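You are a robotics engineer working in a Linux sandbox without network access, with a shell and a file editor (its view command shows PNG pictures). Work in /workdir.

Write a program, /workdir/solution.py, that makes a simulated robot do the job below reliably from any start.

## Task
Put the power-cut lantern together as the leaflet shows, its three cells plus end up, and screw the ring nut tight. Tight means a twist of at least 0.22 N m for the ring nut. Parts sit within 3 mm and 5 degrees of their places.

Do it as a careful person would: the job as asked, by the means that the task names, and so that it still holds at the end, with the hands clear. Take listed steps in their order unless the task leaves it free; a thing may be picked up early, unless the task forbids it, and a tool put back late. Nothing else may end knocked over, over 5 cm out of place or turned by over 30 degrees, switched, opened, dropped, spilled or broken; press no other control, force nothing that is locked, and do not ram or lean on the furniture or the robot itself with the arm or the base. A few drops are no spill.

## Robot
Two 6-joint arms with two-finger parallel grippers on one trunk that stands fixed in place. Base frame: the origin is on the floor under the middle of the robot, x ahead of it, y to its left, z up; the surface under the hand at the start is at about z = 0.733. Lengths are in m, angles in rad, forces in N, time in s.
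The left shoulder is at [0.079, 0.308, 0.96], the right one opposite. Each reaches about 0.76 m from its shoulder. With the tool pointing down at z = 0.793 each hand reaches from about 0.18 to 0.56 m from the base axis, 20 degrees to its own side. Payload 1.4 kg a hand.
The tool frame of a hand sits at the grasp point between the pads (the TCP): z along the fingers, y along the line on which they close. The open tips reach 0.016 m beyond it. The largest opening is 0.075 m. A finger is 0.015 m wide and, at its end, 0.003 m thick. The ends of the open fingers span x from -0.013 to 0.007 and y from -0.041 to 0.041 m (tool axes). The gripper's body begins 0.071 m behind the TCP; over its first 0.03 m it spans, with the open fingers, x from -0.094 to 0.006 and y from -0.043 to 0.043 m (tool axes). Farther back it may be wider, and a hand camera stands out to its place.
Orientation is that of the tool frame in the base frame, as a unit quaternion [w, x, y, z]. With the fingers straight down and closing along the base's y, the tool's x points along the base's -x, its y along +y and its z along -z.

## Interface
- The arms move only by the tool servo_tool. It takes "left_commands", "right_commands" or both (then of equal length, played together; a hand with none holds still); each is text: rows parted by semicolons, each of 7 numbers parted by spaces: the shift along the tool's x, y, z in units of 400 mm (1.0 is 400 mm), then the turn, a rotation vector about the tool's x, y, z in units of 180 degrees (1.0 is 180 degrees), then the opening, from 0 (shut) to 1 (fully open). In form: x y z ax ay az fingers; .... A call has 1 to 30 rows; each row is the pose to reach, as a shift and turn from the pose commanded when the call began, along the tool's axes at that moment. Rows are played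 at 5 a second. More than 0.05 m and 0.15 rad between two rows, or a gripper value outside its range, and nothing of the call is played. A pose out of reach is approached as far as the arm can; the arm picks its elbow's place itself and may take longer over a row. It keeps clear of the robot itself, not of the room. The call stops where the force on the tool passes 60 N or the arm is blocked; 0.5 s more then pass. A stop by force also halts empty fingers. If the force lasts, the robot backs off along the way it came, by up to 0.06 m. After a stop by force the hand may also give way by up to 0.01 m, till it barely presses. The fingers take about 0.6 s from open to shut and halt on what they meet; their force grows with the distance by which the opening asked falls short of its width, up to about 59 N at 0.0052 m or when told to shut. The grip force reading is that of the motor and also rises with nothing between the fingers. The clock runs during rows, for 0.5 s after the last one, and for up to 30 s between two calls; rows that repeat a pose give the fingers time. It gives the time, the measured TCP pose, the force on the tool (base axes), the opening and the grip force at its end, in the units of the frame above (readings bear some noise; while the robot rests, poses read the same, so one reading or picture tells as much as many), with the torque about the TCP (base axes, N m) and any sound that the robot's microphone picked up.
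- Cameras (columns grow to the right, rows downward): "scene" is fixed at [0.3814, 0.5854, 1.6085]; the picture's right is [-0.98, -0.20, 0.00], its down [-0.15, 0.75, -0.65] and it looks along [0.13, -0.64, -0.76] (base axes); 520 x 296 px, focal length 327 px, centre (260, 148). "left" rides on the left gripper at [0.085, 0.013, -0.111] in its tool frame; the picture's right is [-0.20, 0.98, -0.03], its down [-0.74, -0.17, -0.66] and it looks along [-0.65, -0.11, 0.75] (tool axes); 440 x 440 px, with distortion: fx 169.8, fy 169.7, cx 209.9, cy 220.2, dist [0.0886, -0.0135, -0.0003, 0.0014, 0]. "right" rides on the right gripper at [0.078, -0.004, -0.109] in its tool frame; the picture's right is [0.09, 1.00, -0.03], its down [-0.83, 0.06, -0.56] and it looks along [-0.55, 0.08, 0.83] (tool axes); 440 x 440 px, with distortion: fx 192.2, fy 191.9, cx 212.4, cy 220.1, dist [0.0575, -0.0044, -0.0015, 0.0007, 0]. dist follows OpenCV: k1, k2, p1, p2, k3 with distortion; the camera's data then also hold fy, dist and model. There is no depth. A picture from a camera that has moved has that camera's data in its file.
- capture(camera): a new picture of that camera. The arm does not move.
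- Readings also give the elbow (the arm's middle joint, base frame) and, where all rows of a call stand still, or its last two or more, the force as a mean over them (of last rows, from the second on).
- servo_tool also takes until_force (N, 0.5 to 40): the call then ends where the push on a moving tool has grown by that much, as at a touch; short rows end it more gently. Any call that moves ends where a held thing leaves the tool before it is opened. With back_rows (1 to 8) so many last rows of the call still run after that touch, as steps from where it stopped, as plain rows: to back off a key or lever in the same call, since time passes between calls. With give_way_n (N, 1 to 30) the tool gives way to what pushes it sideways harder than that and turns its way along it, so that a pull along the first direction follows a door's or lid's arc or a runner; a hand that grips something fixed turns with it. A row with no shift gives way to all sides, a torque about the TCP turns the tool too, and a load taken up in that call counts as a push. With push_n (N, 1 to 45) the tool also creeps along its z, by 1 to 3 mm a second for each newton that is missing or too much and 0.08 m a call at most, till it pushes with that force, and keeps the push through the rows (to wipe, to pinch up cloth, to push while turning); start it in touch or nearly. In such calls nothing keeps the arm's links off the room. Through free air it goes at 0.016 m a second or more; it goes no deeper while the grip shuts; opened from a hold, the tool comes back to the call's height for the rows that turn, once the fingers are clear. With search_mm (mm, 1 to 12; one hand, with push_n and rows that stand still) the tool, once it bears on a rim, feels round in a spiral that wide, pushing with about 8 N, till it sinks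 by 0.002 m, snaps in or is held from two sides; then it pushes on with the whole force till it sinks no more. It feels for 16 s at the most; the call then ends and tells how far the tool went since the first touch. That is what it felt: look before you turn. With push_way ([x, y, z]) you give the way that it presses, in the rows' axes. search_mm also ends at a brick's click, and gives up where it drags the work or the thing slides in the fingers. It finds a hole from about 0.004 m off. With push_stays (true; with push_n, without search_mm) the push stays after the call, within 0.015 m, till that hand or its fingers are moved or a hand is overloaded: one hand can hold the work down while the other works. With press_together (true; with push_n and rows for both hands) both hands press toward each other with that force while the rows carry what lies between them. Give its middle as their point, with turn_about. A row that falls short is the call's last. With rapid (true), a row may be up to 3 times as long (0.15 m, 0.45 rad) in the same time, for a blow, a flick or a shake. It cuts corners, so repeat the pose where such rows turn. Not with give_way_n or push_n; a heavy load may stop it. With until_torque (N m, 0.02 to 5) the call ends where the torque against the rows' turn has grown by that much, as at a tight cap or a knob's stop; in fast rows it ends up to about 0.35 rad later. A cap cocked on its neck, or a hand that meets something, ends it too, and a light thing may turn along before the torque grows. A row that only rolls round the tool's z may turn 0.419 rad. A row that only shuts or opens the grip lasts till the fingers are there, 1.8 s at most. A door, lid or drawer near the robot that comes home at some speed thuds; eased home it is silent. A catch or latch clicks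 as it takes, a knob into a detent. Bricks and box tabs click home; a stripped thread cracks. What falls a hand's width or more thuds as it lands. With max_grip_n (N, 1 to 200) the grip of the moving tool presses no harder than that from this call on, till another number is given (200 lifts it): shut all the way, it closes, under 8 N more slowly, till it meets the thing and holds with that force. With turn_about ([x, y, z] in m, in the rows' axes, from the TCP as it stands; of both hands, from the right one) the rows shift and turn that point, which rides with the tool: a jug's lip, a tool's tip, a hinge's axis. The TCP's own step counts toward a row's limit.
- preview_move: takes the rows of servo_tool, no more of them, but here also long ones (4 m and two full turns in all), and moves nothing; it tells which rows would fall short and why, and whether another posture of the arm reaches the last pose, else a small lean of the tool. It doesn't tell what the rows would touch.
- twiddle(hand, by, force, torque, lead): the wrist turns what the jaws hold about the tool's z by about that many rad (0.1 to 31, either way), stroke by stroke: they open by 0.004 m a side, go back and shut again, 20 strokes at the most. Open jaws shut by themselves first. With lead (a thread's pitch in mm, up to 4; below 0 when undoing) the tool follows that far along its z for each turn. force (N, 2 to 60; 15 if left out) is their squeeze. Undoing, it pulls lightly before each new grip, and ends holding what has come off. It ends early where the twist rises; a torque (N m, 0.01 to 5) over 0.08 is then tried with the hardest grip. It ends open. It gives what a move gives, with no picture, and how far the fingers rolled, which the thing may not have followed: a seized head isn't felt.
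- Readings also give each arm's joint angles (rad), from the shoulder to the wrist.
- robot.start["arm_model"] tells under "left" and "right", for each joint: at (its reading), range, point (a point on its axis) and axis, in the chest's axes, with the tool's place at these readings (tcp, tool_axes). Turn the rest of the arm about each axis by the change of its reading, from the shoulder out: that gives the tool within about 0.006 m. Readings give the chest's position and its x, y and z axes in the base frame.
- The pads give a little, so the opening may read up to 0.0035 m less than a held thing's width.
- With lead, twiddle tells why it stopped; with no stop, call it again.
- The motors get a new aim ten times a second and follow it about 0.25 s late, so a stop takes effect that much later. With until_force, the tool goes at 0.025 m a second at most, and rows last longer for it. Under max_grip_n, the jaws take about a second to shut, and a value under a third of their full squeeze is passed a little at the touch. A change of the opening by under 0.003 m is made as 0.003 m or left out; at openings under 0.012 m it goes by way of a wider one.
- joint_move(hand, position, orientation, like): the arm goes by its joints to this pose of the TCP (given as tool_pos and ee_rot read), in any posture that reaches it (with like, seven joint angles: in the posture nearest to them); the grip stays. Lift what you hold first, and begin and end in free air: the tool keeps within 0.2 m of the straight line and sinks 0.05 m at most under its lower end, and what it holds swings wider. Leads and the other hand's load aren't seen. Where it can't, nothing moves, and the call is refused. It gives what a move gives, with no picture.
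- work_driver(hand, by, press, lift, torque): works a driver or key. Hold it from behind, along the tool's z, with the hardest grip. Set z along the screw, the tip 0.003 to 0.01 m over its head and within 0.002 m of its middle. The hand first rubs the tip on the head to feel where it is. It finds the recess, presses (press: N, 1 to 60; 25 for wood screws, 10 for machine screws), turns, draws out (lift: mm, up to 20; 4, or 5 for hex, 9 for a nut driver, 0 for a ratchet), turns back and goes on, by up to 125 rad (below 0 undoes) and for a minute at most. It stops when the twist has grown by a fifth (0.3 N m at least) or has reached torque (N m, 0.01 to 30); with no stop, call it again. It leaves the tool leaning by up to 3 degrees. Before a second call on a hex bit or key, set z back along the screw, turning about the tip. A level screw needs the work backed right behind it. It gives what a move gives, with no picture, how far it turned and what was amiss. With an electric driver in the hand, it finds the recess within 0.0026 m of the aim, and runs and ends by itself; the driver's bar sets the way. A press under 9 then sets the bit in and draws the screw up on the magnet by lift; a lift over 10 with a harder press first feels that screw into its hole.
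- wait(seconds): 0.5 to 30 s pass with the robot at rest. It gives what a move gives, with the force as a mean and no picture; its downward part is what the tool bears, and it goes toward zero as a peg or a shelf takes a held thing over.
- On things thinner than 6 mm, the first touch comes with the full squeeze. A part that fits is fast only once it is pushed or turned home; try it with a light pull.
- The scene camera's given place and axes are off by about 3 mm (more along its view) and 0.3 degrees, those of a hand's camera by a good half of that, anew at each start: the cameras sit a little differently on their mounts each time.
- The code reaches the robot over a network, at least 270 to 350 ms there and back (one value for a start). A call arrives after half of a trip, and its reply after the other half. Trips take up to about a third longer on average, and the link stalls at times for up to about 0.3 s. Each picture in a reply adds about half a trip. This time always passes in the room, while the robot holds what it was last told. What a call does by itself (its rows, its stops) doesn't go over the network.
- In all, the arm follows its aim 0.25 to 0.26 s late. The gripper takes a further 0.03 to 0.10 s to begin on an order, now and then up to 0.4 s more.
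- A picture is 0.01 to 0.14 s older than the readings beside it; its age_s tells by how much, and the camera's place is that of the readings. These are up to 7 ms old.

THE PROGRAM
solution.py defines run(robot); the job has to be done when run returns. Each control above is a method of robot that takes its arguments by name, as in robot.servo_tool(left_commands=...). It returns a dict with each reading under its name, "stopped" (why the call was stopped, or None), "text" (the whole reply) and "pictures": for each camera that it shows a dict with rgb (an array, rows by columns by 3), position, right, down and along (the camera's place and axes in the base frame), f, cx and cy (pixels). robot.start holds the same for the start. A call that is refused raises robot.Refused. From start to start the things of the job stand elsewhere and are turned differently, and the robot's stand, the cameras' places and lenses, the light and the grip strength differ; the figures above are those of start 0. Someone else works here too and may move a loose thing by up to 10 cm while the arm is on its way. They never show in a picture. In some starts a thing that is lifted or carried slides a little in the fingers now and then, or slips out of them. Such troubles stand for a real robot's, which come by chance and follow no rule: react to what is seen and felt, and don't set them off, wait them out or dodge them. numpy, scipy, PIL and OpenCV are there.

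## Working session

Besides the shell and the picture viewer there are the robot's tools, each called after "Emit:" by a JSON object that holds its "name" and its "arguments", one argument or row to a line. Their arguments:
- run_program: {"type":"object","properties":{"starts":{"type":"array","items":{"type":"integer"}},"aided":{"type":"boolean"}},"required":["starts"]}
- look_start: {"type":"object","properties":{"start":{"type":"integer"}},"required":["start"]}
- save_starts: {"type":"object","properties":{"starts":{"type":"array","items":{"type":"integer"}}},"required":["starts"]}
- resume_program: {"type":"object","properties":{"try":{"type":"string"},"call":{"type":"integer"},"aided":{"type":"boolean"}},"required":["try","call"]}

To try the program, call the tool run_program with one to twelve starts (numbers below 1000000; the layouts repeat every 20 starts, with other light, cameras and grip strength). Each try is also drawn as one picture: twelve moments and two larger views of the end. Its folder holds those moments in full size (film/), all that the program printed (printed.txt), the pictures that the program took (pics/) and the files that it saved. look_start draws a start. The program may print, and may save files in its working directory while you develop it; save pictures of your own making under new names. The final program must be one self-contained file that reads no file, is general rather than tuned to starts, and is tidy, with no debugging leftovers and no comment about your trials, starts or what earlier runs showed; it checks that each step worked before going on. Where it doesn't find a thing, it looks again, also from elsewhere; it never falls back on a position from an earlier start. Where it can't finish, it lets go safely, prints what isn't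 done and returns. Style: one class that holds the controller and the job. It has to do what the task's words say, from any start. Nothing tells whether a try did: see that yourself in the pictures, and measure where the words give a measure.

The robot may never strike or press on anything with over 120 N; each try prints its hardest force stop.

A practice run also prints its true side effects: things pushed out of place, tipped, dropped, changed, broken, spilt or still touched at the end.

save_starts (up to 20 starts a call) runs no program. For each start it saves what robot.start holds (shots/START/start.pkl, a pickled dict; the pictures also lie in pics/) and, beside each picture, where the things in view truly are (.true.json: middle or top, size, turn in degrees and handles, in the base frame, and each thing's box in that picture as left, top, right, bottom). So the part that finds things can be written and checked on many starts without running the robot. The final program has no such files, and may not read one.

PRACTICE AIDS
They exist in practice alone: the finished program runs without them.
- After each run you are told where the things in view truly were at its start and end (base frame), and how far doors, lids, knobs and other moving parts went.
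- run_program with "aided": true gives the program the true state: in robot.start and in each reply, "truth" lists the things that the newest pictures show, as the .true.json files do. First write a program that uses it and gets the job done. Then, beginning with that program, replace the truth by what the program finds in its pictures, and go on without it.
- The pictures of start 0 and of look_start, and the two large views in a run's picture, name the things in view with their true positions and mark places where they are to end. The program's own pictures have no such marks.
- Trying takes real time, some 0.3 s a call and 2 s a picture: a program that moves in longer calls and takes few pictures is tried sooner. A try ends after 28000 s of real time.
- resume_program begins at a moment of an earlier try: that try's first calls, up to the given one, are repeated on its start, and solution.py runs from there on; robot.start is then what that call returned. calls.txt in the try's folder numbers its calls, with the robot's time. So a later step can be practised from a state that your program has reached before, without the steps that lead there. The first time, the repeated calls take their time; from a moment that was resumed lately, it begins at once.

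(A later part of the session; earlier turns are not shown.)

```bash
cd /workdir; cat src/55_search.py src/58_look.py
```

```text
    # ---------------------------------------------------------------- finding

    def faces(self, thing, eye):
        """Points on the faces of a thing that are turned to the eye, each followed by its tint."""
        found, patch = [], (RINGS[thing.kind][0][1] * MM / 4) ** 2
        for solid, frame in self.pieces(thing):
            for start, end, normal, colour in zip(solid.points, solid.points[1:], solid.normals, solid.colours):
                order = np.arange(round(np.pi * (start[0] + end[0]) * norm(end - start) / patch))
                radius, height = (start + np.outer((order + 0.5) / max(len(order), 1), end - start) + 0.2 * MM * normal).T
                out = np.c_[np.cos(2.4 * order), np.sin(2.4 * order), 0 * order]
                points = carry(frame, out * radius[:, None] + Z * height[:, None])
                normals = (out * normal[0] + Z * normal[1]) @ axes_of(frame).T
                points = points[(unit(eye - points) * normals).sum(1) > 0.25]
                aloft = solid.clear and frame[2, 3] > self.table.pose[2, 3] + 0.03
                found.append(np.c_[points, np.tile(ANY_TINT if aloft else TINTS[colour], (len(points), 1))])
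        return np.vstack(found)

    def sketch(self, view, things, others):
        """A sample of the edges and coloured spots that things show in a view."""
        points, tangents, _ = self.outline(view, things, others, 3)
        spots = np.vstack([np.zeros((0, 9))] + [self.faces(thing, place_of(view.pose)) for thing in things])
        spots = spots[self.visible(view, spots[:, :3], [*things, *others], False)]
        spots, step = spots[::len(spots) // 80 + 1], len(points) // 160 + 1
        return Record(points=points[::step], tangents=tangents[::step], spots=spots[:, :3], tints=spots[:, 3:])

    def laden(self, trial):
        """A part at a trial pose, and if it is the base, what is fitted to it."""
        return [trial] + [Record(kind=thing.kind, pose=trial.pose @ thing.local) for thing in self.things
                          if trial.kind == "base" and thing.parent is self.base]

    def stock_sketch(self, kind, slant, distance):
        """The sketch of a lone part in its own axes, as seen from its x side, slant away from its top."""
        things = self.laden(Record(kind=kind, pose=np.eye(4)))
        if (key := (kind, len(things), slant, distance)) not in self.sketches:
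            axes = spin(Y, slant + np.pi)
            eye = pose(PARTS[kind].middle * MM * Z - distance * axes[:, 2], axes)
            focus = 3.2 * distance / np.sqrt(RINGS[kind][0][1]) / MM
            view = Record(pose=eye, image=np.zeros((9999, 9999, 0)), screens=np.zeros((0, 4)),
                          lens=np.zeros(5), focus=np.full(2, focus), centre=np.full(2, 5000))
            self.sketches[key] = self.sketch(view, things, ())
        return self.sketches[key]

    @staticmethod
    def alignment(edges, across):
        """The strengths of edges, counted the less the more they are turned from their expected directions."""
        u, v = across[..., 0], across[..., 1]
        return edges[..., 0] * (u * u - v * v) + edges[..., 1] * 2 * u * v

    def likeness(self, view, sketch, motions):
        """From 0 to 1: how well the sketch suits the picture after each of the motions."""
        if len(sketch.points) == 0 or len(sketch.spots) == 0:
            return np.zeros(len(motions))
        if len(motions) > 500:
            return np.concatenate([self.likeness(view, sketch, half) for half in np.array_split(motions, 2)])
        pixels, across = self.edge_pixels(view, carry(motions, sketch.points),
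                                          sketch.tangents @ np.swapaxes(axes_of(motions), 1, 2))
        edges = self.alignment(self.sample(view.maps.edges, pixels), across).mean(1)
        found = self.sample(view.maps.tints, self.project(view, carry(motions, sketch.spots))[0])
        misses = (((found - sketch.tints[:, :3]) / sketch.tints[:, 3:]) ** 2).sum(2)
        return (0.15 + edges) * (1 / (1 + misses ** 3 / 4)).mean(1)

    def glance(self, view, kind, poses):
        """The likeness of a part at each of many poses, by stock sketches that ignore its spin."""
        eyes = (inverse(poses) @ view.pose)[:, :3, 3] - PARTS[kind].middle * MM * Z
        poses = poses @ pose(ORIGIN, spin(Z, np.arctan2(eyes[:, 1], eyes[:, 0])))
        bins, owners = np.unique(np.round(np.c_[np.arccos(unit(eyes)[:, 2]) / 0.15,
                                                np.log(norm(eyes, axis=1)) / 0.5]), axis=0, return_inverse=True)
        scores = np.zeros(len(poses))
        for number, (slant, distance) in enumerate(bins):
            sketch = self.stock_sketch(kind, 0.15 * slant, np.exp(0.5 * distance))
            scores[owners.ravel() == number] = self.likeness(view, sketch, poses[owners.ravel() == number])
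        return scores

    def resting(self, kind, places, yaws, lying):
        """Poses of a part with its middle over places: upright, or lying with its top toward yaws."""
        part = PARTS[kind]
        height = self.table.pose[2, 3] + (part.side if lying else part.middle) * MM
        axes = spin(Z, yaws) @ spin(Y, np.pi / 2 * lying)
        return pose(places * [1, 1, 0] + height * Z, axes) @ pose(-part.middle * MM * Z)

    @staticmethod
    def middle(thing):
        return place_of(thing.pose @ pose(PARTS[thing.kind].middle * MM * Z))

    def footroom(self, kind, places, others):
        """The gap between a part whose middle is at each of the places and the nearest other thing."""
        gaps = [norm((places - self.middle(thing))[..., :2], axis=-1) - RINGS[thing.kind][0][1] * MM
                for thing in others if thing.parent is self.table]
        return np.min(gaps + [np.ones(places.shape[:-1])], 0) - RINGS[kind][0][1] * MM

    def likely_places(self, view, kind, height, others):
        """Free places over the table, some pixels apart, where a picture shows one of a part's colours."""
        eye, step = place_of(view.pose), 1.8 / view.focus[0]
        bearing, slant = grid(np.arange(0, 2 * np.pi, step), np.tan(np.arange(step, 1.3, step)))
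        places = eye + (eye[2] - height) * (np.c_[slant * np.cos(bearing), slant * np.sin(bearing), 0 * slant] - Z)
        places = places[(np.abs(places[:, :2] - [0.53, 0]) < [0.36, 0.62]).all(1)]
        places = places[self.project(view, places)[1]]
        colours = {colour for solid, _ in self.pieces(Record(kind=kind, pose=np.eye(4))) for colour in solid.colours}
        suits = sum(norm((view.maps.tints - TINTS[colour][:3]) / TINTS[colour][3:], axis=2) < 1.5
                    for colour in colours - {"m"})
        column, row = np.round(self.project(view, places)[0]).astype(int).T
        places = places[cv2.blur(suits.astype(np.float32), (7, 7))[row, column] > 0.3]
        return places[self.visible(view, places, others) & (self.footroom(kind, places, others) > -4 * MM)]

    def proposals(self, view, kind, lying, others):
        """The few poses on the table at which a part suits one picture best."""
        height = self.middle(Record(kind=kind, pose=self.resting(kind, ORIGIN, 0, lying)))[2]
        places = self.likely_places(view, kind, height, others)
        if len(places) == 0:
            return []
        which, yaws = grid(np.arange(len(places)), np.arange(0, 360, 20) * DEG if lying else [0])
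        poses = self.resting(kind, places[which], yaws, lying)
        scores, best = self.glance(view, kind, poses), []
        for _ in range(4):
            best.append(poses[scores.argmax()])
            scores[norm(places[which] - places[which[scores.argmax()]], axis=1) < 0.02] = -1
        return best

    def judge(self, views, thing, others, motions=np.eye(4)[None]):
        """A thing's likeness after each of the motions, as a mean over the views that show it."""
        total, weights = 0, len(views)
        for view in views:
            sketch = self.sketch(view, self.laden(thing), others)
            weight = np.sqrt(len(sketch.points))
            total, weights = total + weight * self.likeness(view, sketch, motions), weights + weight
        return total / weights

    def polish(self, views, kind, where, others):
        """The pose on the table near where at which a part suits the views best, with its likeness."""
        trial = Record(kind=kind, pose=where)
        middle, lying = PARTS[kind].middle * MM * Z, where[2, 2] < 0.5
        turns = {"base": grid([0], np.arange(0, 360, 12)), "nut": grid([0, 180 * lying], [0, 45, 90, 135])}
        for scale in (1, 0.5, 0.25):
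            steps = self.random.normal(size=(150, 6)) * scale * MM_DEG * [3, 3, 0, 0, 0, 14 * lying]
            motions = nudge(steps, self.middle(trial))
            scores = self.judge(views, trial, others, motions)
            trial.pose, trial.likeness = motions[scores.argmax()] @ trial.pose, scores.max()
            if scale == 1 and kind in turns:
                trial = max((Record(kind=kind, pose=trial.pose @ nudge(np.r_[ORIGIN, X * flip * DEG], middle)
                                    @ pose(ORIGIN, spin(Z, angle * DEG))) for flip, angle in zip(*turns[kind])),
                            key=lambda turned: self.judge(views, turned, others)[0])
        return trial

    def search(self, views, kind, lying):
        """The best pose on the table for a missing part in these views, with its likeness."""
        others = self.others(self.base) if kind == "base" else self.things
        poses = np.array([where for view in views for where in self.proposals(view, kind, lying, others)])
        if len(poses) == 0:
            return Record(likeness=0)
        middles = place_of(poses @ pose(PARTS[kind].middle * MM * Z))
        shown = np.array([self.visible(view, middles, others) for view in views])
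        scores = (shown * [self.glance(view, kind, poses) for view in views]).sum(0) / (shown.sum(0) + len(views) / 5)
        trials = []
        for _ in range(2):
            trials.append(self.polish(views, kind, poses[scores.argmax()], others))
            scores[norm(middles - middles[scores.argmax()], axis=1) < 0.02] = -1
        return max(trials, key=lambda trial: trial.likeness)

    def catch(self, view, frame, doubt):
        """Shift the things on a frame, within a covariance, if that makes them suit the picture clearly better."""
        sketch = self.sketch(view, self.riders(frame), self.others(frame))
        if len(sketch.points) < 20 or len(sketch.spots) < 12:
            return
        pivot = sketch.points.mean(0)
        slopes = self.slopes(frame, pivot) - self.slopes(view.camera, pivot)
        variances, ways = np.linalg.eigh(slopes @ doubt @ slopes.T)
        changes = doubt @ slopes.T @ (ways / np.sqrt(np.abs(variances) + 1e-14))
        ways = (slopes @ changes).T
        pixels = self.project(view, carry(nudge(np.vstack([0 * ways[0], 0.01 * ways]), pivot), sketch.points))[0]
        mixes, sizes, _ = np.linalg.svd((pixels[1:] - pixels[0]).reshape(6, -1) * 100, full_matrices=False)
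        sizes /= np.sqrt(len(sketch.points))
        if sizes[0] < 2:
            return
        shares = np.transpose(grid(*(np.linspace(-3.3, 3.3, int(3 * size) | 1) * (size > 0.7) for size in sizes[:3])))
        shares = np.vstack([ORIGIN, shares[norm(shares, axis=1) < 3.6]]) @ mixes.T[:3]
        scores = self.likeness(view, sketch, nudge(shares @ ways, pivot)) - 0.002 * (shares ** 2).sum(1)
        if scores.max() > 1.15 * scores[0] + 0.02:
            self.doubt = doubt
            self.correct(changes @ shares[scores.argmax()])
            view.pose = view.camera.pose

    # ---------------------------------------------------------------- looking

    def look(self, camera, *restless):
        """Take a picture and learn from it; the restless things may have slid or been shoved meanwhile."""
        view = self.snap(camera)
        self.views = self.views[-11:] + [view]
        self.catch(view, self.table, self.doubt)
        for thing in restless:
            creep, jump = (HELD_CREEP, HELD_JUMP) if self.holder(thing) else (LOOSE_CREEP, LOOSE_JUMP)
            self.doubt = self.loosened(thing, creep)
            self.catch(view, thing, self.loosened(thing, jump))
        self.fit(view)
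        for thing in self.things:
            if thing.parent is self.table and np.isfinite(trace := self.trace([view], thing)):
                thing.misses = thing.misses + 1 if trace < LEAST_TRACE else 0
        return view

    def trace(self, views, thing, least=25):
        """From 0 to 1: how well edges, strong or faint, follow a thing's outline; NaN if too few points of it show."""
        marks = []
        for view in views:
            points, tangents, _ = self.outline(view, self.riders(thing), self.others(thing), 3)
            if len(points):
                pixels, across = self.edge_pixels(view, points[None], tangents[None])
                found = self.sample(view.maps.edges, pixels)
                marks += list(self.alignment(found, across)[0] / (norm(found[0], axis=1) + 0.05))
        return np.mean(marks) if len(marks) > least else np.nan

    def check(self, camera, *things):
        """Look at things that have to be about where they were; on a first try, so has whatever is in plain view."""
        view = self.look(camera, *things)
        for thing in self.things:
            if arm := self.holder(thing):
                gone = not self.grips(arm, thing)
            elif thing in things:
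                gone = self.trace([view], thing) < LEAST_TRACE
            else:
                gone = thing.misses and not self.retries and self.trace([view], thing, 70) < NO_TRACE
            if gone:
                thing.misses = LOST
                raise RuntimeError(f"the {thing.kind} isn't where it was")

    def missing(self):
        return [part for part in self.parts if part not in self.things]

    def discover(self, kinds, least, fallen):
        """Search the recent views for missing parts of these kinds, upright or else fallen over."""
        for kind in kinds:
            for part in (part for part in self.missing() if part.kind == kind):
                stances = {False, kind == "nut" or fallen and PARTS[kind].side > 0}
                found = max((self.search(self.views, kind, lying) for lying in stances), key=lambda trial: trial.likeness)
                if found.likeness < least:
                    break
                self.attach(part, self.table, found.pose, self.rest_doubt(found.pose))

    @staticmethod
    def rest_doubt(where):
        """How far, in mm and degrees, a thing on the table may be from the pose first given to it."""
        return [5, 5, 0, 0, 0, 8] if where[2, 2] > 0.5 else [5, 5, 1, 2, 2, 10]

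    def lookout(self, arm, number):
        x, y, z, yaw, tilt = LOOKOUTS[number]
        return self.solve(arm, pose([x, arm.side * y, z], aim(arm.side * yaw * DEG, tilt * DEG)))[0]

    def look_about(self, number):
        """Take a picture with each empty hand from one of its lookouts, or from near it if that didn't help before."""
        spread, margin = (0.12, 0.02) if self.retries > 1 else (0, 0)
        for arm in self.arms:
            angles = self.random.normal(self.lookout(arm, number), spread).clip(JOINT_LOW + 0.1, JOINT_HIGH - 0.1)
            if not self.load(arm) and self.crowding(arm, angles[None]) > margin:
                self.travel(arm, angles)
                self.look(arm.camera)

    def first_survey(self):
        """Find the parts, and learn the errors of the arms and cameras on the way."""
        for arm in self.arms:
            self.travel(arm, self.lookout(arm, 0))
        view = self.look(self.scene)
        self.discover(SEARCH_ORDER[:4], 0.35, False)
        self.fit(view)
        for number in range(len(LOOKOUTS)):
            self.look_about(number)
            if number >= 2:
                self.discover(SEARCH_ORDER, 0.29, False)
        if self.missing():
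            self.survey()
        places = np.array([self.middle(part)[:2] for part in self.parts])
        bare = self.bareness(self.outside(places) < 0.03)
        self.room = FREE_BORDER - self.outside(np.r_[places, ROBOT_SIDES])
        self.room[bare > 0] = np.maximum(self.room, bare)[bare > 0]
        self.spots = CHART[(self.outside(np.r_[places, CHART[bare > 0.08, :2]]) < 1 * MM) & (self.room > 0.08)]

    @staticmethod
    def outside(corners):
        """How far each place of the chart lies outside the patch that these corners span."""
        borders = ConvexHull(corners).equations
        return (CHART[..., :2] @ borders[:, :2].T + borders[:, 2]).max(-1)

    def bareness(self, known):
        """How far around each place of the chart the table looks as it does in a known patch."""
        points, votes = CHART + self.table.pose[2, 3] * Z, 0
        near_parts = self.gaps(self.things, points) < 0.06
        for view in self.views:
            seen, pixels = self.visible(view, points, self.things, False), self.project(view, points)[0]
            if np.count_nonzero(seen & known) > 25:
                tints = self.sample(view.maps.tints, pixels)
                grain = self.sample(cv2.blur(norm(view.maps.edges, axis=2), (9, 9)), pixels)
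                alike = norm((tints - np.median(tints[seen & known], 0)) / TABLE_TINT_SPREAD, axis=-1) < 1
                alike &= near_parts | (grain < np.median(grain[seen & known]) + 0.1)
                votes = votes + seen * (alike - 0.6)
        return (distance_transform_edt(np.pad(known | (votes > 0), 1))[1:-1, 1:-1] - 0.5) * CHART_STEP

    def survey(self):
        """Look anew for whatever is missing or wasn't seen in its place."""
        self.views = self.views[-1:]
        for number in range(len(LOOKOUTS)):
            self.look_about(number)
            if number == 0:
                self.look(self.scene)
            for thing in self.things:
                if thing.misses and thing.parent is self.table:
                    self.forget(thing)
            if number >= 1:
                self.discover(SEARCH_ORDER, 0.29 - 0.01 * self.retries if number > 1 else 0.4, True)
            if not self.missing():
                return
        for part in self.missing():
            if part is self.base or not self.seen_seated(part):
                raise RuntimeError(f"the {part.kind} is nowhere to be seen")

    def seen_seated(self, part):
        """Whether the recent views show a missing part in its place in the lantern; it then counts as fitted."""
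        for seat in self.seats(part.kind) * (part.kind == self.loose()[0].kind):
            for spun in pose(ORIGIN, spin(Z, np.arange(0, 180, 30) * DEG)):
                self.attach(part, self.base, self.base.pose @ seat @ spun, SEAT_DOUBT)
                if self.trace(self.views, part) > LEAST_TRACE:
                    return True
                self.forget(part)
        return False
```

```bash
cd /workdir; cat src/60_plan.py
```

```text
    # ---------------------------------------------------------------- keeping clear

    @staticmethod
    def gaps(things, centres):
        """The distance from each point to the nearest of the things."""
        squares = np.ones(centres.shape[:-1], np.float32)
        for thing in things:
            x, y, z = np.moveaxis(((centres - place_of(thing.pose)) @ axes_of(thing.pose)).astype(np.float32), -1, 0)
            radius = np.sqrt(x * x + y * y)
            for inner, outer, foot, top in np.float32(RINGS[thing.kind]) * np.float32(MM):
                squares = np.minimum(squares, (radius - radius.clip(inner, outer)) ** 2 + (z - z.clip(foot, top)) ** 2)
        return np.sqrt(squares)

    def clearance(self, things, centres):
        """The distance from each point to the things, the table, the robot's trunk and unknown ground."""
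        height = centres[..., 2] - self.table.pose[2, 3]
        trunk = np.maximum(centres[..., 0] - TRUNK_FRONT, centres[..., 2] - TRUNK_TOP)
        charted = np.moveaxis(centres - CHART[0, 0], -1, 0)[:2] / CHART_STEP
        unknown = np.maximum(map_coordinates(self.room, charted, order=1, mode="nearest"), height - FREE_HEIGHT)
        return np.minimum.reduce([self.gaps(things, centres), height, trunk, unknown])

    @staticmethod
    def tightness(gaps, radii, leeway=0):
        """A cost for how near a set of balls comes to something; the fingers' small ones may come nearest."""
        room = ((gaps - radii) / (1 * MM + 0.25 * radii)).min(-1) + 0.6 * leeway
        return np.where(room > 0.6, 2 / np.maximum(room, 0.6), np.inf)

    def hardship(self, arm, tools, width, things, rise=0.03, leeway=0):
        """A cost for holding each pose, lifting from it and backing away; infinite where that can't be done.

        Plans keep margins to the joints' limits and to the things; a leeway of 1 uses them up.
        """
        costs, back = np.zeros(len(tools)), self.way_back(tools)
        for shift in (ORIGIN, back, back / 2, rise * Z, rise * Z / 2):
            some = np.flatnonzero(np.isfinite(costs))
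            if len(some):
                angles, slack = self.solve(arm, (pose(shift) @ tools)[some])
                slack = slack + 0.07 * leeway
                costs[some[slack <= 0]] = np.inf
                some, angles, slack = some[slack > 0], angles[slack > 0], slack[slack > 0]
            if len(some):
                centres, radii = self.body_balls(arm, angles, width)
                cost = self.tightness(self.clearance(things, centres), radii, leeway) + 0.1 / (slack + 0.07)
                cost += 0.1 * (angles[:, 4:] ** 2).sum(1) + 3 * np.maximum(STEADY_ELBOW - angles[:, 2], 0)
                costs[some] = np.maximum(costs[some], cost)
        return costs

    @staticmethod
    def way_back(tools):
        """The shift that takes open fingers off what is between them."""
        return 0.06 * unit(Z - 0.7 * tools[..., :3, 2])

    def crowding(self, arm, path, avoid=()):
        """The least gap that an arm and its load keep at each posture, also to the other arm in its postures."""
        centres, radii = self.body_balls(arm, path, max(arm.opening, self.width(arm)), True)
        gaps = self.clearance(self.others(arm.hand), centres)
        other = self.other(arm)
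        for angles in (other.angles, *avoid):
            balls, sizes = self.body_balls(other, angles, FULL_OPENING)
            fingers = carry(self.hand_at(other, angles), FINGER_BALL[:3])
            for ball, size in [*zip(balls[sizes > 0.02], sizes[sizes > 0.02]), (fingers, FINGER_BALL[3])]:
                gaps = np.minimum(gaps, norm(centres - ball, axis=-1) - size - ARM_GAP)
        return (gaps - radii).min(-1)

    def detours(self, arm, angles):
        """A posture, some above it or drawn in from it, and the two that are reached most freely of many near it."""
        tool = self.hand_at(arm, angles)
        up, inward = grid([0.04, 0.1, 0.18, 0.28], [0, 0.12])
        shifts = np.outer(up, Z) + np.outer(inward, unit((arm.origin - place_of(tool)) * [1, 1, 0]))
        tools = np.r_[pose(shifts) @ tool, tool @ nudge(self.random.normal(0, [35, 35, 35, 7, 7, 7] * MM_DEG, (100, 6)))]
        vias = np.clip(self.solve(arm, tools)[0], JOINT_LOW + 0.1, JOINT_HIGH - 0.1)
        gaps = self.crowding(arm, np.vstack(np.linspace(angles, vias, 9))).reshape(9, -1)
        return [angles, *vias[:len(up)], *vias[np.argsort(self.unease(gaps).sum(0))[:2]]]

    @staticmethod
    def unease(gaps):
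        """How many times a step counts that leaves only such a gap."""
        return 1 + (np.maximum(0.035 - gaps, 0) / 0.012) ** 3 + 100 * (gaps < 0.003)

    def travel(self, arm, goal):
        """Go to a posture by the shortest way that keeps well clear of everything."""
        def stretch(begin, end):
            rows = self.length(begin, end)
            gaps = self.crowding(arm, np.linspace(begin, end, int(2.5 * rows) + 2))
            return np.inf if gaps.min() < least else rows * self.unease(gaps).mean()

        least = min(0.003, self.crowding(arm, np.array([arm.angles, goal])).min() - 0.003)
        firsts = [(stretch(arm.angles, via), via) for via in self.detours(arm, arm.angles)]
        lasts = [(stretch(via, goal), via) for via in self.detours(arm, goal)]
        ways = [(a + b + self.length(first, last), a + b, first, last) for a, first in firsts for b, last in lasts]
        best, corners = np.inf, None
        for bound, ends, first, last in sorted(ways, key=lambda way: way[0]):
            if bound < best and (cost := ends + stretch(first, last)) < best:
                best, corners = cost, [arm.angles, first, last, goal]
        if corners is None:
            raise RuntimeError(f"the {arm.name} arm finds no free way")
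        self.follow(arm, np.vstack([begin + np.outer(self.eased(self.length(begin, end)), end - begin)
                                    for begin, end in zip(corners, corners[1:]) if begin is not end]))

    # ---------------------------------------------------------------- planning

    @staticmethod
    def grasps(kind, angles):
        """Poses of the tool in a part's axes, with the fingers at these angles to its axis."""
        height = PARTS[kind].floor + 2.5 + 6.5 * (np.abs(np.sin(angles)) + np.abs(np.cos(angles)))
        return pose(np.multiply.outer(height * MM, Z), aim(0, angles)) @ pose(-PAD)

    @staticmethod
    def gape(kind, seated=False):
        """How far the fingers open around a part."""
        return (PARTS[kind].width + 10 if seated else PARTS[kind].gape) * MM

    def holds(self, kind, where, seated, things):
        """For each arm and each angle of the fingers to a part: the least cost of holding it there, and the grasp."""
        angles, spins = grid(GRASP_ANGLES, np.arange(0, 360, 15) * DEG)
        up = axes_of(where)[2]
        if abs(up[2]) < 0.7:
            spins = spins + np.arctan2(up[1], up[0])
        grasps = pose(ORIGIN, spin(Z, spins)) @ self.grasps(kind, angles)
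        tools, width = where @ grasps, self.gape(kind, seated)
        balls = self.hand_balls(width)
        own = self.gaps([Record(kind=kind, pose=np.eye(4))], carry(self.grasps(kind, GRASP_ANGLES), balls[:, :3]))
        own = np.repeat(self.tightness(own, balls[:, 3]), len(angles) // len(GRASP_ANGLES))
        some = (np.abs(tools[:, 2, 1]) < 0.2) & (tools[:, 2, 2] < 0.05) & np.isfinite(own)
        costs = np.full((2, len(tools)), np.inf)
        for number, arm in enumerate(self.arms):
            costs[number, some] = own[some] + self.hardship(arm, tools[some], width, things, self.rise(kind, seated))
        costs = costs.reshape(2, len(GRASP_ANGLES), -1)
        return costs.min(2), grasps.reshape(len(GRASP_ANGLES), -1, 4, 4)[np.arange(len(GRASP_ANGLES)), costs.argmin(2)]

    def landing(self, part, goal, seated):
        """The cost and the tool's pose for putting a held part down at a goal, turned as suits the arm."""
        spins = np.arange(0, 360, 5) * DEG
        tools = goal @ pose(ORIGIN, spin(Z, spins)) @ inverse(part.local)
        costs = self.hardship(self.holder(part), tools, self.gape(part.kind, seated), self.others(part),
                              self.rise(part.kind, seated), leeway=1)
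        costs += 5 * tools[:, 2, 1] ** 2 + 3 * (part is self.base) * np.abs(np.sin(spins / 2 * (3 if len(self.riders(part)) == 1 else 1)))
        return costs.min(), tools[costs.argmin()]

    @staticmethod
    def rise(kind, seated):
        """From how high a part comes straight down."""
        return (PARTS[kind].rise if seated else 35) * MM

    def seats(self, kind):
        """The free poses for a part of this kind, in the base's axes."""
        places = (CUP_PLACES if kind == "cell" else ORIGIN[None]) + PARTS[kind].seat * MM * Z
        return [pose(place) for place in places if not any(
            thing.kind == kind and norm(place_of(thing.local) - place) < 0.02 for thing in self.riders(self.base))]

    def free_spots(self, part):
        """Places on the table that are in easy reach and have room for this part."""
        spots = self.spots[(self.overreach(self.spots) < 0.16) & (np.abs(self.spots[:, 1]) < 0.42)]
        return spots[self.footroom(part.kind, spots, self.others(part)) > 0.025]

    def rests(self, part):
        """Poses on the table in which a part may be put down on its way, to be gripped anew."""
        spots = self.random.permutation(self.free_spots(part))[:50]
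        poses = list(self.resting(part.kind, spots, 0, 0))
        if part.pose[2, 2] < 0.7 and PARTS[part.kind].side:
            which, yaws = grid(np.argsort(spots[:, 0] - 0.3 * np.abs(spots[:, 1]))[:8], np.arange(0, 360, 30) * DEG)
            poses += list(self.resting(part.kind, spots[which], yaws, 1))
        return poses

    def route(self, part, goals, seated):
        """The first leg of the best way to bring a part to one of the goals, if need be in stages.

        The more often a step has gone wrong, the more its grasp is left to chance.
        """
        others, arm = self.others(part), self.holder(part)
        picks, grasps = self.holds(part.kind, part.pose, False, others)
        picks += max(self.retries - 1, 0) * self.random.random(picks.shape)
        stages, tables, firsts = [], [], []
        for more, final in ((goals, seated), (self.rests(part), False)):
            for stage in more:
                stages.append(stage)
                tables.append(self.holds(part.kind, stage, final, others)[0])
                firsts.append(np.full_like(picks, self.landing(part, stage, final)[0]) if arm else picks + tables[-1])
            togo = np.where(np.arange(len(stages)) < len(goals), 0, HOPELESS if arm else np.inf)[:, None, None]
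            for _ in range(3):
                togo = np.minimum(togo, (tables + (tables + togo).min(0)).min((1, 2), keepdims=True) + STAGE_COST)
            totals = firsts + togo
            if totals.min() < STAGE_COST + 4 or not arm and np.isinf(picks.min() + np.min(tables)):
                break
        stage, side, angle = np.unravel_index(totals.argmin(), totals.shape)
        return Record(cost=totals.min(), part=part, arm=arm or self.arms[side], grasp=grasps[side, angle],
                      goal=stages[stage], seated=seated and stage < len(goals))

    def overreach(self, spots):
        """How far each spot is from where a hand can turn the nut from straight above."""
        distances = np.array([norm((arm.origin - spots)[..., :2], axis=-1) for arm in self.arms])
        return np.abs(distances - distances.clip(*UPRIGHT_REACH)).min(0)

    def outlook(self, site, loose):
        """What it would cost to fit the loose parts and turn the nut if the base stood at this pose."""
        lantern, total = self.laden(Record(kind="base", pose=site)), 250 * self.overreach(place_of(site))
        for kind in PARTS:
            alike = sorted((part for part in loose if part.kind == kind), key=lambda part: part.pose[1, 3])
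            loose = [part for part in loose if part.kind != kind]
            for part, seat in zip(alike, sorted((site @ seat for seat in self.seats(kind)), key=lambda seat: seat[1, 3])):
                picks = np.minimum(self.holds(kind, part.pose, False, lantern + loose)[0], 4 * STAGE_COST)
                puts = np.minimum(self.holds(kind, seat, True, lantern + loose)[0], HOPELESS)
                total += min((picks + puts).min(), picks.min() + puts.min() + 2 * STAGE_COST)
                lantern.append(Record(kind=kind, pose=seat))
        return total

    def sites(self, spot, count):
        """Poses of the base on a spot, turned so that its free cups face the arms as well as may be."""
        sites = self.resting("base", spot, np.arange(0, 360 if self.riders(self.base)[1:] else 120, 12) * DEG, False)
        cups = unit(np.array([place_of(sites @ seat) - spot for seat in self.seats("cell") or [np.eye(4)]])[..., :2])
        ways = np.array([arm.origin - spot for arm in self.arms])[:, :2]
        facing = (cups @ unit(ways).T - 4 * np.maximum(norm(ways, axis=1) - 0.54, 0)).max(2).min(0)
        return list(sites[np.argsort(-facing)[:count]])

    def better_site(self, loose):
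        """The first leg of a move of the base that is worth its cost, if there is one."""
        present = np.inf if self.holder(self.base) else self.outlook(self.base.pose, loose)
        if present < EASY_COST * len(loose) + 2 * STAGE_COST:
            return None
        spots = [] if self.holder(self.base) else [place_of(self.base.pose)]
        for spot in sorted(self.free_spots(self.base), key=lambda spot: norm(spot - WORK_SPOT) + 2 * self.overreach(spot)):
            if len(spots) < 10 and all(norm((spot - other)[:2]) > 0.05 for other in spots):
                spots.append(spot)
        sites = [self.sites(spot, 1)[0] for spot in spots]
        rated = sorted(((self.outlook(site, loose), site) for site in sites), key=lambda pair: pair[0])
        rated += [(self.outlook(site, loose), site) for _, best in rated[:2] for site in self.sites(place_of(best), 5)[1:]]
        for cost, site in sorted(rated, key=lambda pair: pair[0])[:3]:
            leg = self.route(self.base, [site], False)
            if cost + leg.cost + STAGE_COST < present:
                return leg
        return None
```

```bash
cd /workdir; cat src/70_handle.py src/80_nut.py src/90_main.py
```

```text
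    # ---------------------------------------------------------------- handling

    def park(self, arm):
        if np.abs(arm.angles - self.lookout(arm, 0)).max() > 0.1:
            self.travel(arm, self.lookout(arm, 0))

    def settle(self, arm, tool, within):
        """Bring the fingers to a pose, by small steps once near, as the joints stick and slip."""
        for _ in range(4):
            miss = carry(tool, PAD) - carry(arm.hand.pose, PAD)
            if norm(miss * [1, 1, 0.6]) < within:
                break
            self.slide(arm, tool, 0.008)

    def grips(self, arm, part):
        """Whether the fingers stand as far apart as this part is wide."""
        return -4.5 < self.width(arm) / MM - PARTS[part.kind].width < 4

    def pick(self, arm, part, grasp):
        """Grip a part and lift it."""
        self.park(self.other(arm))
        arm.opening = self.gape(part.kind)
        tool = part.pose @ grasp
        self.travel(arm, self.solve(arm, pose(self.way_back(tool)) @ tool)[0])
        self.check(arm.camera, part)
        self.slide(arm, pose(self.way_back(tool) / 4) @ part.pose @ grasp)
        self.check(arm.camera, part)
        self.settle(arm, part.pose @ grasp, 1.5 * MM)
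        self.set_fingers(arm, 0, GRIP_FORCE)
        if not self.grips(arm, part):
            part.misses = LOST
            raise RuntimeError(f"the grip on the {part.kind} reads {self.width(arm) / MM:.0f} mm")
        aside = carry(inverse(arm.hand.pose) @ part.pose @ grasp, PAD)[1] * arm.hand.pose[:3, 1]
        self.attach(part, arm.hand, pose(-aside) @ part.pose, [1, 0.7, 1, 1, 1, 1])
        self.hoist(arm, part)
        self.check(arm.camera, part)

    def hoist(self, arm, part):
        """Raise a held part clear of the table or of the lantern, bearing as much weight as that takes.

        The move ends on its way down, since an arm that rests far below a rising command counts as blocked.
        """
        facts, place = PARTS[part.kind], place_of(inverse(self.base.pose) @ part.pose)
        inside = part is not self.base and norm(place[:2]) < 0.04
        short = max((facts.seat + facts.rise) * MM - place[2], 0) if inside else 0.04
        weight = sum(PARTS[thing.kind].weight for thing in self.riders(part))
        tool = pose(short * Z) @ arm.hand.pose
        for _ in range(5):
            heights = np.r_[(short + 0.01) * self.eased(short / 0.015 + 1) - short, 0.01 * (1 - self.eased(0))]
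            self.follow(arm, self.solve(arm, pose(np.outer(heights, Z)) @ tool)[0], lift=weight)
            if (short := tool[2, 3] - arm.hand.pose[2, 3]) < 8 * MM:
                return
            weight += min(short / np.sum(self.bearing(arm, arm.angles) ** 2 / JOINT_GIVE), 4)
        if short > 0.025:
            raise RuntimeError(f"the {part.kind} can't be lifted")

    def watch(self, worker, point, postures):
        """Bring the other hand to where its camera sees the work from the side."""
        arm = self.other(worker)
        x, y, up, yaw, tilt = self.random.uniform([0.25, -0.55, 0.12, -2, 0.3], [0.75, 0.55, 0.36, 2, 1.3], (4000, 5)).T
        tools = pose(np.c_[x, y, self.table.pose[2, 3] + up], aim(yaw, tilt))
        angles, slack = self.solve(arm, tools)
        eyes = tools @ arm.camera.local
        sights = place_of(eyes) - point
        blind = unit((place_of(worker.camera.pose) - point) * [1, 1, 0])
        merits = norm(np.cross(unit(sights), blind), axis=1) ** 2 / np.maximum(norm(sights, axis=1), 0.22)
        merits *= (slack > 0.1) * np.exp(-0.1 * norm(angles - self.lookout(arm, 0), axis=1) ** 2)
        marks = np.vstack([point + 0.03 * np.eye(3), point - 0.03 * np.eye(3), carry(self.base.pose, 2 * CUP_PLACES)])
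        seen = carry(inverse(eyes), marks)
        merits *= (norm(seen[..., :2], axis=2) < seen[..., 2]).all(1)
        some = np.argsort(-merits)[:min(400, np.count_nonzero(merits))]
        merits[some] *= self.crowding(arm, angles[some], postures) > 0.03
        for number in some:
            balls = np.vstack([np.c_[self.body_balls(each, posture, self.width(each))]
                               for each, posture in ((worker, worker.angles), (arm, angles[number]))])
            eye = place_of(eyes[number])
            merits[number] *= (1 - self.screened(marks - eye, balls - np.r_[eye, -6 * MM]).mean()) ** 2
        if len(some) and merits[some].max() > 0:
            self.travel(arm, angles[some[merits[some].argmax()]])

    def over(self, part, goal, height):
        """The pose of the tool that holds a part in line with a goal, so high above it."""
        righted = turn(np.cross(part.pose[:3, 2], goal[:3, 2])) @ axes_of(part.pose)
        return pose(place_of(goal) + height * Z, righted) @ inverse(part.local)

    def bring(self, arm, part, goal, seated):
        """Carry a part over a goal."""
        if not arm.lift:
            self.hoist(arm, part)
        cost, tool = self.landing(part, goal, seated)
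        if np.isinf(cost):
            raise RuntimeError(f"the {part.kind} can't be put down as it is held")
        self.park(self.other(arm))
        self.travel(arm, self.solve(arm, pose(self.rise(part.kind, seated) * Z) @ tool)[0])
        self.weigh(arm)

    def release(self, arm, opening):
        """Open the fingers and back away."""
        self.set_fingers(arm, opening)
        self.slide(arm, pose(self.way_back(arm.hand.pose)) @ arm.hand.pose, lift=0)

    def put_down(self, arm, part, goal):
        """Set a held part on the table."""
        self.bring(arm, part, goal, False)
        self.check(arm.camera, part)
        self.slide(arm, self.over(part, goal, 8 * MM))
        self.check(arm.camera, part)
        self.slide(arm, self.over(part, goal, -5 * MM), 0.003)
        self.follow(arm, np.tile(arm.angles, (2, 1)), lift=0)
        where = self.over(part, pose(place_of(part.pose - goal) * [1, 1, 0]) @ goal, 0) @ part.local
        self.attach(part, self.table, where, self.rest_doubt(where))
        self.release(arm, self.gape(part.kind))
        self.check(arm.camera, part)

    def height(self, part, seat):
        """How high a part is above a seat that is given in the base's axes."""
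        return place_of(inverse(self.base.pose @ seat) @ part.pose)[2]

    def tie(self, part, seat):
        """Learn that a held part is in line with its seat, and so may have drawn the base along."""
        self.doubt = self.loosened(self.base, LOOSE_CREEP)
        middle = self.middle(part)
        slopes = self.slopes(part, middle) - self.slopes(self.base, middle)
        self.learn(slopes[:2], (place_of(self.base.pose @ seat) - middle)[:2], 1 * MM)

    def feel(self, arm, tool, depth, sway):
        """Go down from a pose, in a zigzag.

        A part that lands on a rim slides off the way that the arm yields, so begin on the other side.
        """
        way = unit(self.jacobian(arm.angles, PAD)[:3] @ self.bearing(arm, arm.angles) * [1, 1, 0])
        depths = np.arange(-3 * MM, depth, 0.7 * MM)
        sways = sway * np.interp(depths / depth, [-0.3, -0.1, 0.7, 0.95], [0, 1, 1, 0])
        shifts = sways[:, None] * (np.outer(np.sin(depths / (0.7 * MM)), np.cross(Z, way)) - 1.3 * way)
        self.follow(arm, self.solve(arm, pose(shifts - np.outer(depths, Z)) @ tool)[0])

    def lower(self, arm, part, seat, height):
        """Bring a part to a height over its seat, by stages in which it must not stick."""
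        start, goal = self.height(part, seat), self.base.pose @ seat
        for stage in np.linspace(start, height, int(max(start - height, 0) / 0.036) + 2)[1:]:
            self.slide(arm, self.over(part, goal, stage), 0.01)
            if (short := self.height(part, seat) - stage) > 14 * MM:
                self.feel(arm, self.over(part, goal, stage + short), short + 5 * MM, 3 * MM)
            if self.height(part, seat) - stage > 14 * MM:
                raise RuntimeError(f"the {part.kind} sticks")

    def thread(self, arm, part, seat, gate, restless):
        """Bring a part down through a narrow gate, watched from two sides."""
        for sway in np.array([0, 1.5, 2, 0, 2.5, 3]) * MM:
            self.lower(arm, part, seat, gate + 8 * MM)
            self.check(self.other(arm).camera, *restless)
            self.check(arm.camera, part)
            self.settle(arm, self.over(part, self.base.pose @ seat, gate + 4.5 * MM), 1.2 * MM + sway / 2)
            self.feel(arm, self.over(part, self.base.pose @ seat, gate), min(15 * MM, gate + 7 * MM), sway)
            if self.height(part, seat) < max(gate - 9 * MM, gate / 2):
                return self.tie(part, seat)
        raise RuntimeError(f"the {part.kind} doesn't go in")

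    def insert(self, arm, part, seat):
        """Put a held part into its seat, which is given in the base's axes."""
        gates, watcher = np.array(PARTS[part.kind].gates) * MM, self.other(arm)
        self.bring(arm, part, self.base.pose @ seat, True)
        self.check(arm.camera, part, self.base)
        tool = self.over(part, self.base.pose @ seat, 0)
        postures = self.solve(arm, pose([ORIGIN, self.way_back(tool)]) @ tool)[0]
        self.watch(arm, carry(self.base.pose @ seat, gates[0] * Z), postures)
        self.check(watcher.camera, self.base)
        for gate, restless in zip(gates, [[self.base], []]):
            self.thread(arm, part, seat, gate, restless)
        if self.height(part, seat) > 1 * MM:
            self.lower(arm, part, seat, -6 * MM)
        for sway in np.array([2, 3, 0]) * MM:
            if self.height(part, seat) > SEAT_GAP / 2:
                self.look(watcher.camera, self.base)
                self.check(arm.camera, part)
            if (height := self.height(part, seat)) < SEAT_GAP:
                return self.leave(arm, part, seat)
            self.feel(arm, self.over(part, self.base.pose @ seat, height), height + 12 * MM, sway)
        raise RuntimeError(f"the {part.kind} isn't down in its place")

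    def leave(self, arm, part, seat):
        """Let go of a part in its seat, and see from two sides that it sits there."""
        self.tie(part, seat)
        self.attach(part, self.base, self.over(part, self.base.pose @ seat, 0) @ part.local, SEAT_DOUBT)
        self.release(arm, self.gape(part.kind, True))
        if self.trace([self.look(self.other(arm).camera, self.base), self.look(arm.camera)], part) < LEAST_TRACE:
            self.forget(part)
            raise RuntimeError(f"the {part.kind} isn't seen in its place")

    def drag(self, part):
        """Draw a part that lies out of reach nearer, with the shut fingertips over its far edge or on its top."""
        arm = min(self.arms, key=lambda arm: norm(arm.origin - place_of(part.pose)))
        way = unit((arm.origin - place_of(part.pose)) * [1, 1, 0])
        _, radius, _, top = RINGS[part.kind][-1]
        tilts, rolls, overs = grid(np.arange(30, 80, 5) * DEG, np.arange(-90, 91, 15) * DEG, [radius + 7, -1, -8])
        tools = pose(((top + 4) * Z - np.outer(overs, way)) * MM,
                     aim(np.arctan2(-way[1], -way[0]), tilts) @ spin(Z, rolls)) @ pose(-FINGERTIP)
        costs = sum(self.hardship(arm, pose(place_of(part.pose) + shift) @ tools, 0, self.others(part), leeway=1)
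                    for shift in (ORIGIN, DRAG_LENGTH * way)) + 10 * tilts - overs
        if np.isinf(costs.min()):
            raise RuntimeError(f"the {part.kind} is out of reach")
        touch = tools[costs.argmin()]
        self.park(self.other(arm))
        self.set_fingers(arm, 0, GRIP_FORCE)
        self.travel(arm, self.solve(arm, pose(place_of(part.pose) + self.way_back(touch)) @ touch)[0])
        self.check(arm.camera, part)
        self.settle(arm, pose(place_of(part.pose) + 4 * MM * Z) @ touch, 3 * MM)
        self.slide(arm, pose(place_of(part.pose)) @ touch, lift=-DRAG_FORCE)
        self.slide(arm, pose(place_of(part.pose) + DRAG_LENGTH * way) @ touch, 0.004)
        self.slide(arm, pose(0.05 * Z) @ arm.hand.pose, lift=0)
        self.forget(part)

    # ---------------------------------------------------------------- screwing

    def on_nut(self, yaws, tilt):
        """Poses of the tool that grip the nut on the rod."""
        return pose(carry(self.base.pose, self.nut_level * Z), spin(Z, yaws)) @ self.grasps("nut", tilt)

    def most_press(self, arm, angles):
        """The hardest press at which no joint yields too far."""
        return np.minimum(MOST_YIELD / np.abs(self.bearing(arm, angles)).max(-1, keepdims=True), MOST_PRESS)

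    def best_stroke(self):
        """The arm, tilt and first and last yaw of a long and nearly upright clockwise stroke."""
        yaws, strokes = np.arange(200, -200, -5) * DEG, []
        for arm in self.arms:
            for tilt in np.arange(0, 65, 5) * DEG:
                angles, slack = self.solve(arm, self.on_nut(yaws, tilt))
                centres, radii = self.body_balls(arm, angles, self.gape("nut"))
                free = (slack > 0.05) & np.isfinite(self.tightness(self.clearance((), centres), radii))
                free &= (np.abs(yaws - angles[:, 0]) < np.pi) & (angles[:, 2] > STEADY_ELBOW - 0.05)
                pressed = angles - self.most_press(arm, angles) * self.bearing(arm, angles)
                free &= ((pressed > JOINT_LOW) & (pressed < JOINT_HIGH)).all(1)
                for first, last in np.flatnonzero(np.diff(np.r_[0, free, 0])).reshape(-1, 2) - [0, 1]:
                    strokes.append(Record(merit=np.log(yaws[first] - yaws[last] + 0.01) - tilt,
                                          arm=arm, tilt=tilt, first=yaws[first], last=yaws[last]))
        if not strokes:
            raise RuntimeError("no hand can turn the nut where it is")
        return max(strokes, key=lambda stroke: stroke.merit)

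    def circle(self, stroke, begin, end, **options):
        """Lead the hand around the rod from one yaw to another."""
        yaws = begin + (end - begin) * self.eased(abs(end - begin) / 0.13)
        self.follow(stroke.arm, self.solve(stroke.arm, self.on_nut(yaws, stroke.tilt))[0], **options)

    def growth(self, count):
        """By how much the last twists on the nut exceed that of its free running."""
        return np.array(self.twists[-count:]) - np.median(self.twists[:24]) if self.twists else np.zeros(1)

    def wind(self, nut, stroke):
        """Turn the gripped nut by one stroke, or till it is tight, and give the yaw reached.

        The hand presses the lantern to the table, the harder the more the twist grows, so that it can't
        turn along. If it still does, for long and against a firm twist, the nut is tight as well.
        """
        arm, yaw = stroke.arm, stroke.first
        while yaw > stroke.last + DEG and not self.tight:
            grown = max(self.growth(3).max() - 0.05, 0)
            step = (yaw - stroke.last) / np.ceil((yaw - stroke.last) / ((41 if grown < 0.04 else 10) * DEG))
            press = min(3 + 2 * len(self.twists), 14) + 100 * grown
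            self.circle(stroke, yaw, yaw - step, lift=-min(press, *self.most_press(arm, arm.angles)))
            nut.local, yaw = nut.local @ pose(-step * THREAD_LEAD * Z, spin(Z, -step)), yaw - step
            self.twists.append(self.reply[arm.name + "_moment"][2])
            self.tight = self.growth(1)[0] > TIGHT or np.median(self.growth(19)) > FIRM
        self.circle(stroke, yaw, yaw, lift=0)
        self.doubt = self.loosened(nut, [0, 0, 0.3, 0, 0, 10])
        return yaw

    def screw(self, nut):
        """Screw the nut down the rod till it is tight."""
        stroke = self.best_stroke()
        arm, yaw = stroke.arm, (stroke.first + stroke.last) / 2
        tool = self.on_nut(yaw, stroke.tilt + 0.3)
        self.park(self.other(arm))
        arm.opening = self.gape("nut")
        self.travel(arm, self.solve(arm, pose(0.7 * self.way_back(tool)) @ tool)[0])
        self.check(arm.camera, self.base)
        self.slide(arm, self.on_nut(yaw, stroke.tilt), 0.008)
        for _ in range(int(MOST_TURNS * 2 * np.pi / (stroke.first - stroke.last + 0.1))):
            self.circle(stroke, yaw, stroke.first)
            self.check(arm.camera, self.base)
            self.settle(arm, self.on_nut(stroke.first, stroke.tilt), 2 * MM)
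            self.set_fingers(arm, 0)
            if self.grips(arm, nut):
                yaw = self.wind(nut, stroke)
            else:
                # The hood's knob below the nut is wider than it, the ring above is thinner.
                self.nut_level += 2 * MM * np.sign(self.width(arm) - PARTS["nut"].width * MM)
                yaw = stroke.first
            self.set_fingers(arm, self.gape("nut"))
            if self.tight:
                self.circle(stroke, yaw, (stroke.first + stroke.last) / 2)
                return self.slide(arm, pose(0.7 * self.way_back(tool)) @ tool)
        raise RuntimeError("the nut doesn't get tight")

    # ---------------------------------------------------------------- the job

    def loose(self):
        """The parts that are still to be fitted, in the leaflet's order."""
        return [part for part in self.parts[1:] if part.parent is not self.base]

    def next_leg(self, due):
        """The best leg toward the lantern for one of these like parts; the hardest seat is filled first."""
        seats = self.base.pose @ self.seats(due[0].kind)
        costs = [self.holds(due[0].kind, seat, True, self.riders(self.base))[0].min() for seat in seats]
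        for seat in seats[np.argsort(costs)[::-1]]:
            leg = min((self.route(part, [seat], True) for part in due), key=lambda leg: leg.cost)
            if leg.cost < HOPELESS:
                break
        return leg

    def clearing(self, part):
        """A leg that takes away something that stands in the way of gripping a part, if there is such a thing."""
        def free(things):
            return np.isfinite(self.holds(part.kind, part.pose, False, things)[0].min())

        movable = [other for other in self.loose() + [self.base] * (part.kind != "nut") if other is not part]
        rest, gone = self.others(part), []
        for other in sorted(movable, key=lambda other: norm(place_of(other.pose - part.pose)) + (other is self.base)):
            if not free(rest):
                rest, gone = [thing for thing in rest if thing not in self.riders(other)], [other] + gone
        for other in gone if free(rest) else []:
            goals = [goal for goal in self.rests(other) if norm(place_of(goal - other.pose)) > 0.1
                     and free(rest + self.laden(Record(kind=other.kind, pose=goal)))]
            if goals and np.isfinite((leg := self.route(other, goals, False)).cost):
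                return leg
        return None

    def plan(self):
        """The next leg of the job; None if the part that is due has to be dragged nearer first.

        Before each part, till the hood covers the rod, the base may be carried to a better place.
        """
        loose = self.loose()
        due = [part for part in loose if part.kind == loose[0].kind]
        for part in filter(self.holder, self.things):
            if part in due:
                return self.next_leg([part])
            return part is self.base and self.better_site(loose) or self.route(part, self.rests(part), False)
        if self.sited > len(loose) > 1 and (leg := self.better_site(loose)):
            return leg
        self.sited = len(loose)
        if (leg := self.next_leg(due)).cost < HOPELESS:
            return leg
        return self.clearing(due[0]) or (self.better_site(loose) if len(loose) > 1 else None)

    def advance(self):
        """Do the next step of the job."""
        if self.spots is None:
            self.first_survey()
        elif self.missing() or any(thing.misses >= LOST for thing in self.things):
            self.survey()
        if not self.loose():
            self.screw(self.parts[-1])
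        elif not (leg := self.plan()):
            self.drag(self.loose()[0])
        else:
            if not self.holder(leg.part):
                self.pick(leg.arm, leg.part, leg.grasp)
            if leg.seated:
                self.insert(leg.arm, leg.part, min(self.seats(leg.part.kind), key=lambda seat: norm(self.base.pose @ seat - leg.goal)))
            else:
                self.put_down(leg.arm, leg.part, leg.goal)

    def recover(self, arm):
        """After a mishap: find out what an arm still holds, and get its hand free."""
        load = self.load(arm)
        self.set_fingers(arm, 0 if load else min(self.width(arm) + 0.012, FULL_OPENING), GRIP_FORCE)
        if load and self.grips(arm, load):
            return self.hoist(arm, load)
        if load:
            for seat in self.seats(load.kind):
                if norm(place_of(self.base.pose @ seat - load.pose)[:2]) < 0.01:
                    return self.leave(arm, load, seat)
            self.forget(load)
        if arm.lift or self.crowding(arm, arm.angles[None]) < 0.01:
            self.slide(arm, pose(self.way_back(arm.hand.pose)) @ arm.hand.pose, lift=0)

    def retire(self, arm):
        """Put down what an arm holds, and take it out of the way."""
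        if load := self.load(arm):
            self.put_down(arm, load, self.route(load, self.rests(load), False).goal)
        self.park(arm)

    def work(self):
        """Do the job, and print what isn't done if it can't be finished."""
        mishaps = (RuntimeError, self.robot.Refused)
        for _ in range(MOST_STEPS):
            try:
                self.advance()
                self.retries = 0
            except mishaps as mishap:
                print(f"A step went wrong: {mishap}.")
                self.retries += 1
                for arm in self.arms:
                    with suppress(*mishaps):
                        self.recover(arm)
            if self.tight or self.retries > MOST_RETRIES:
                break
        for arm in self.arms:
            with suppress(*mishaps):
                self.retire(arm)
        undone = [f"fitting the {part.kind}" for part in self.loose()] + ["tightening the nut"]
        print("The lantern is put together and its nut is tight." if self.tight else f"Not done: {', '.join(undone)}.")


def run(robot):
    LanternJob(robot).work()
```

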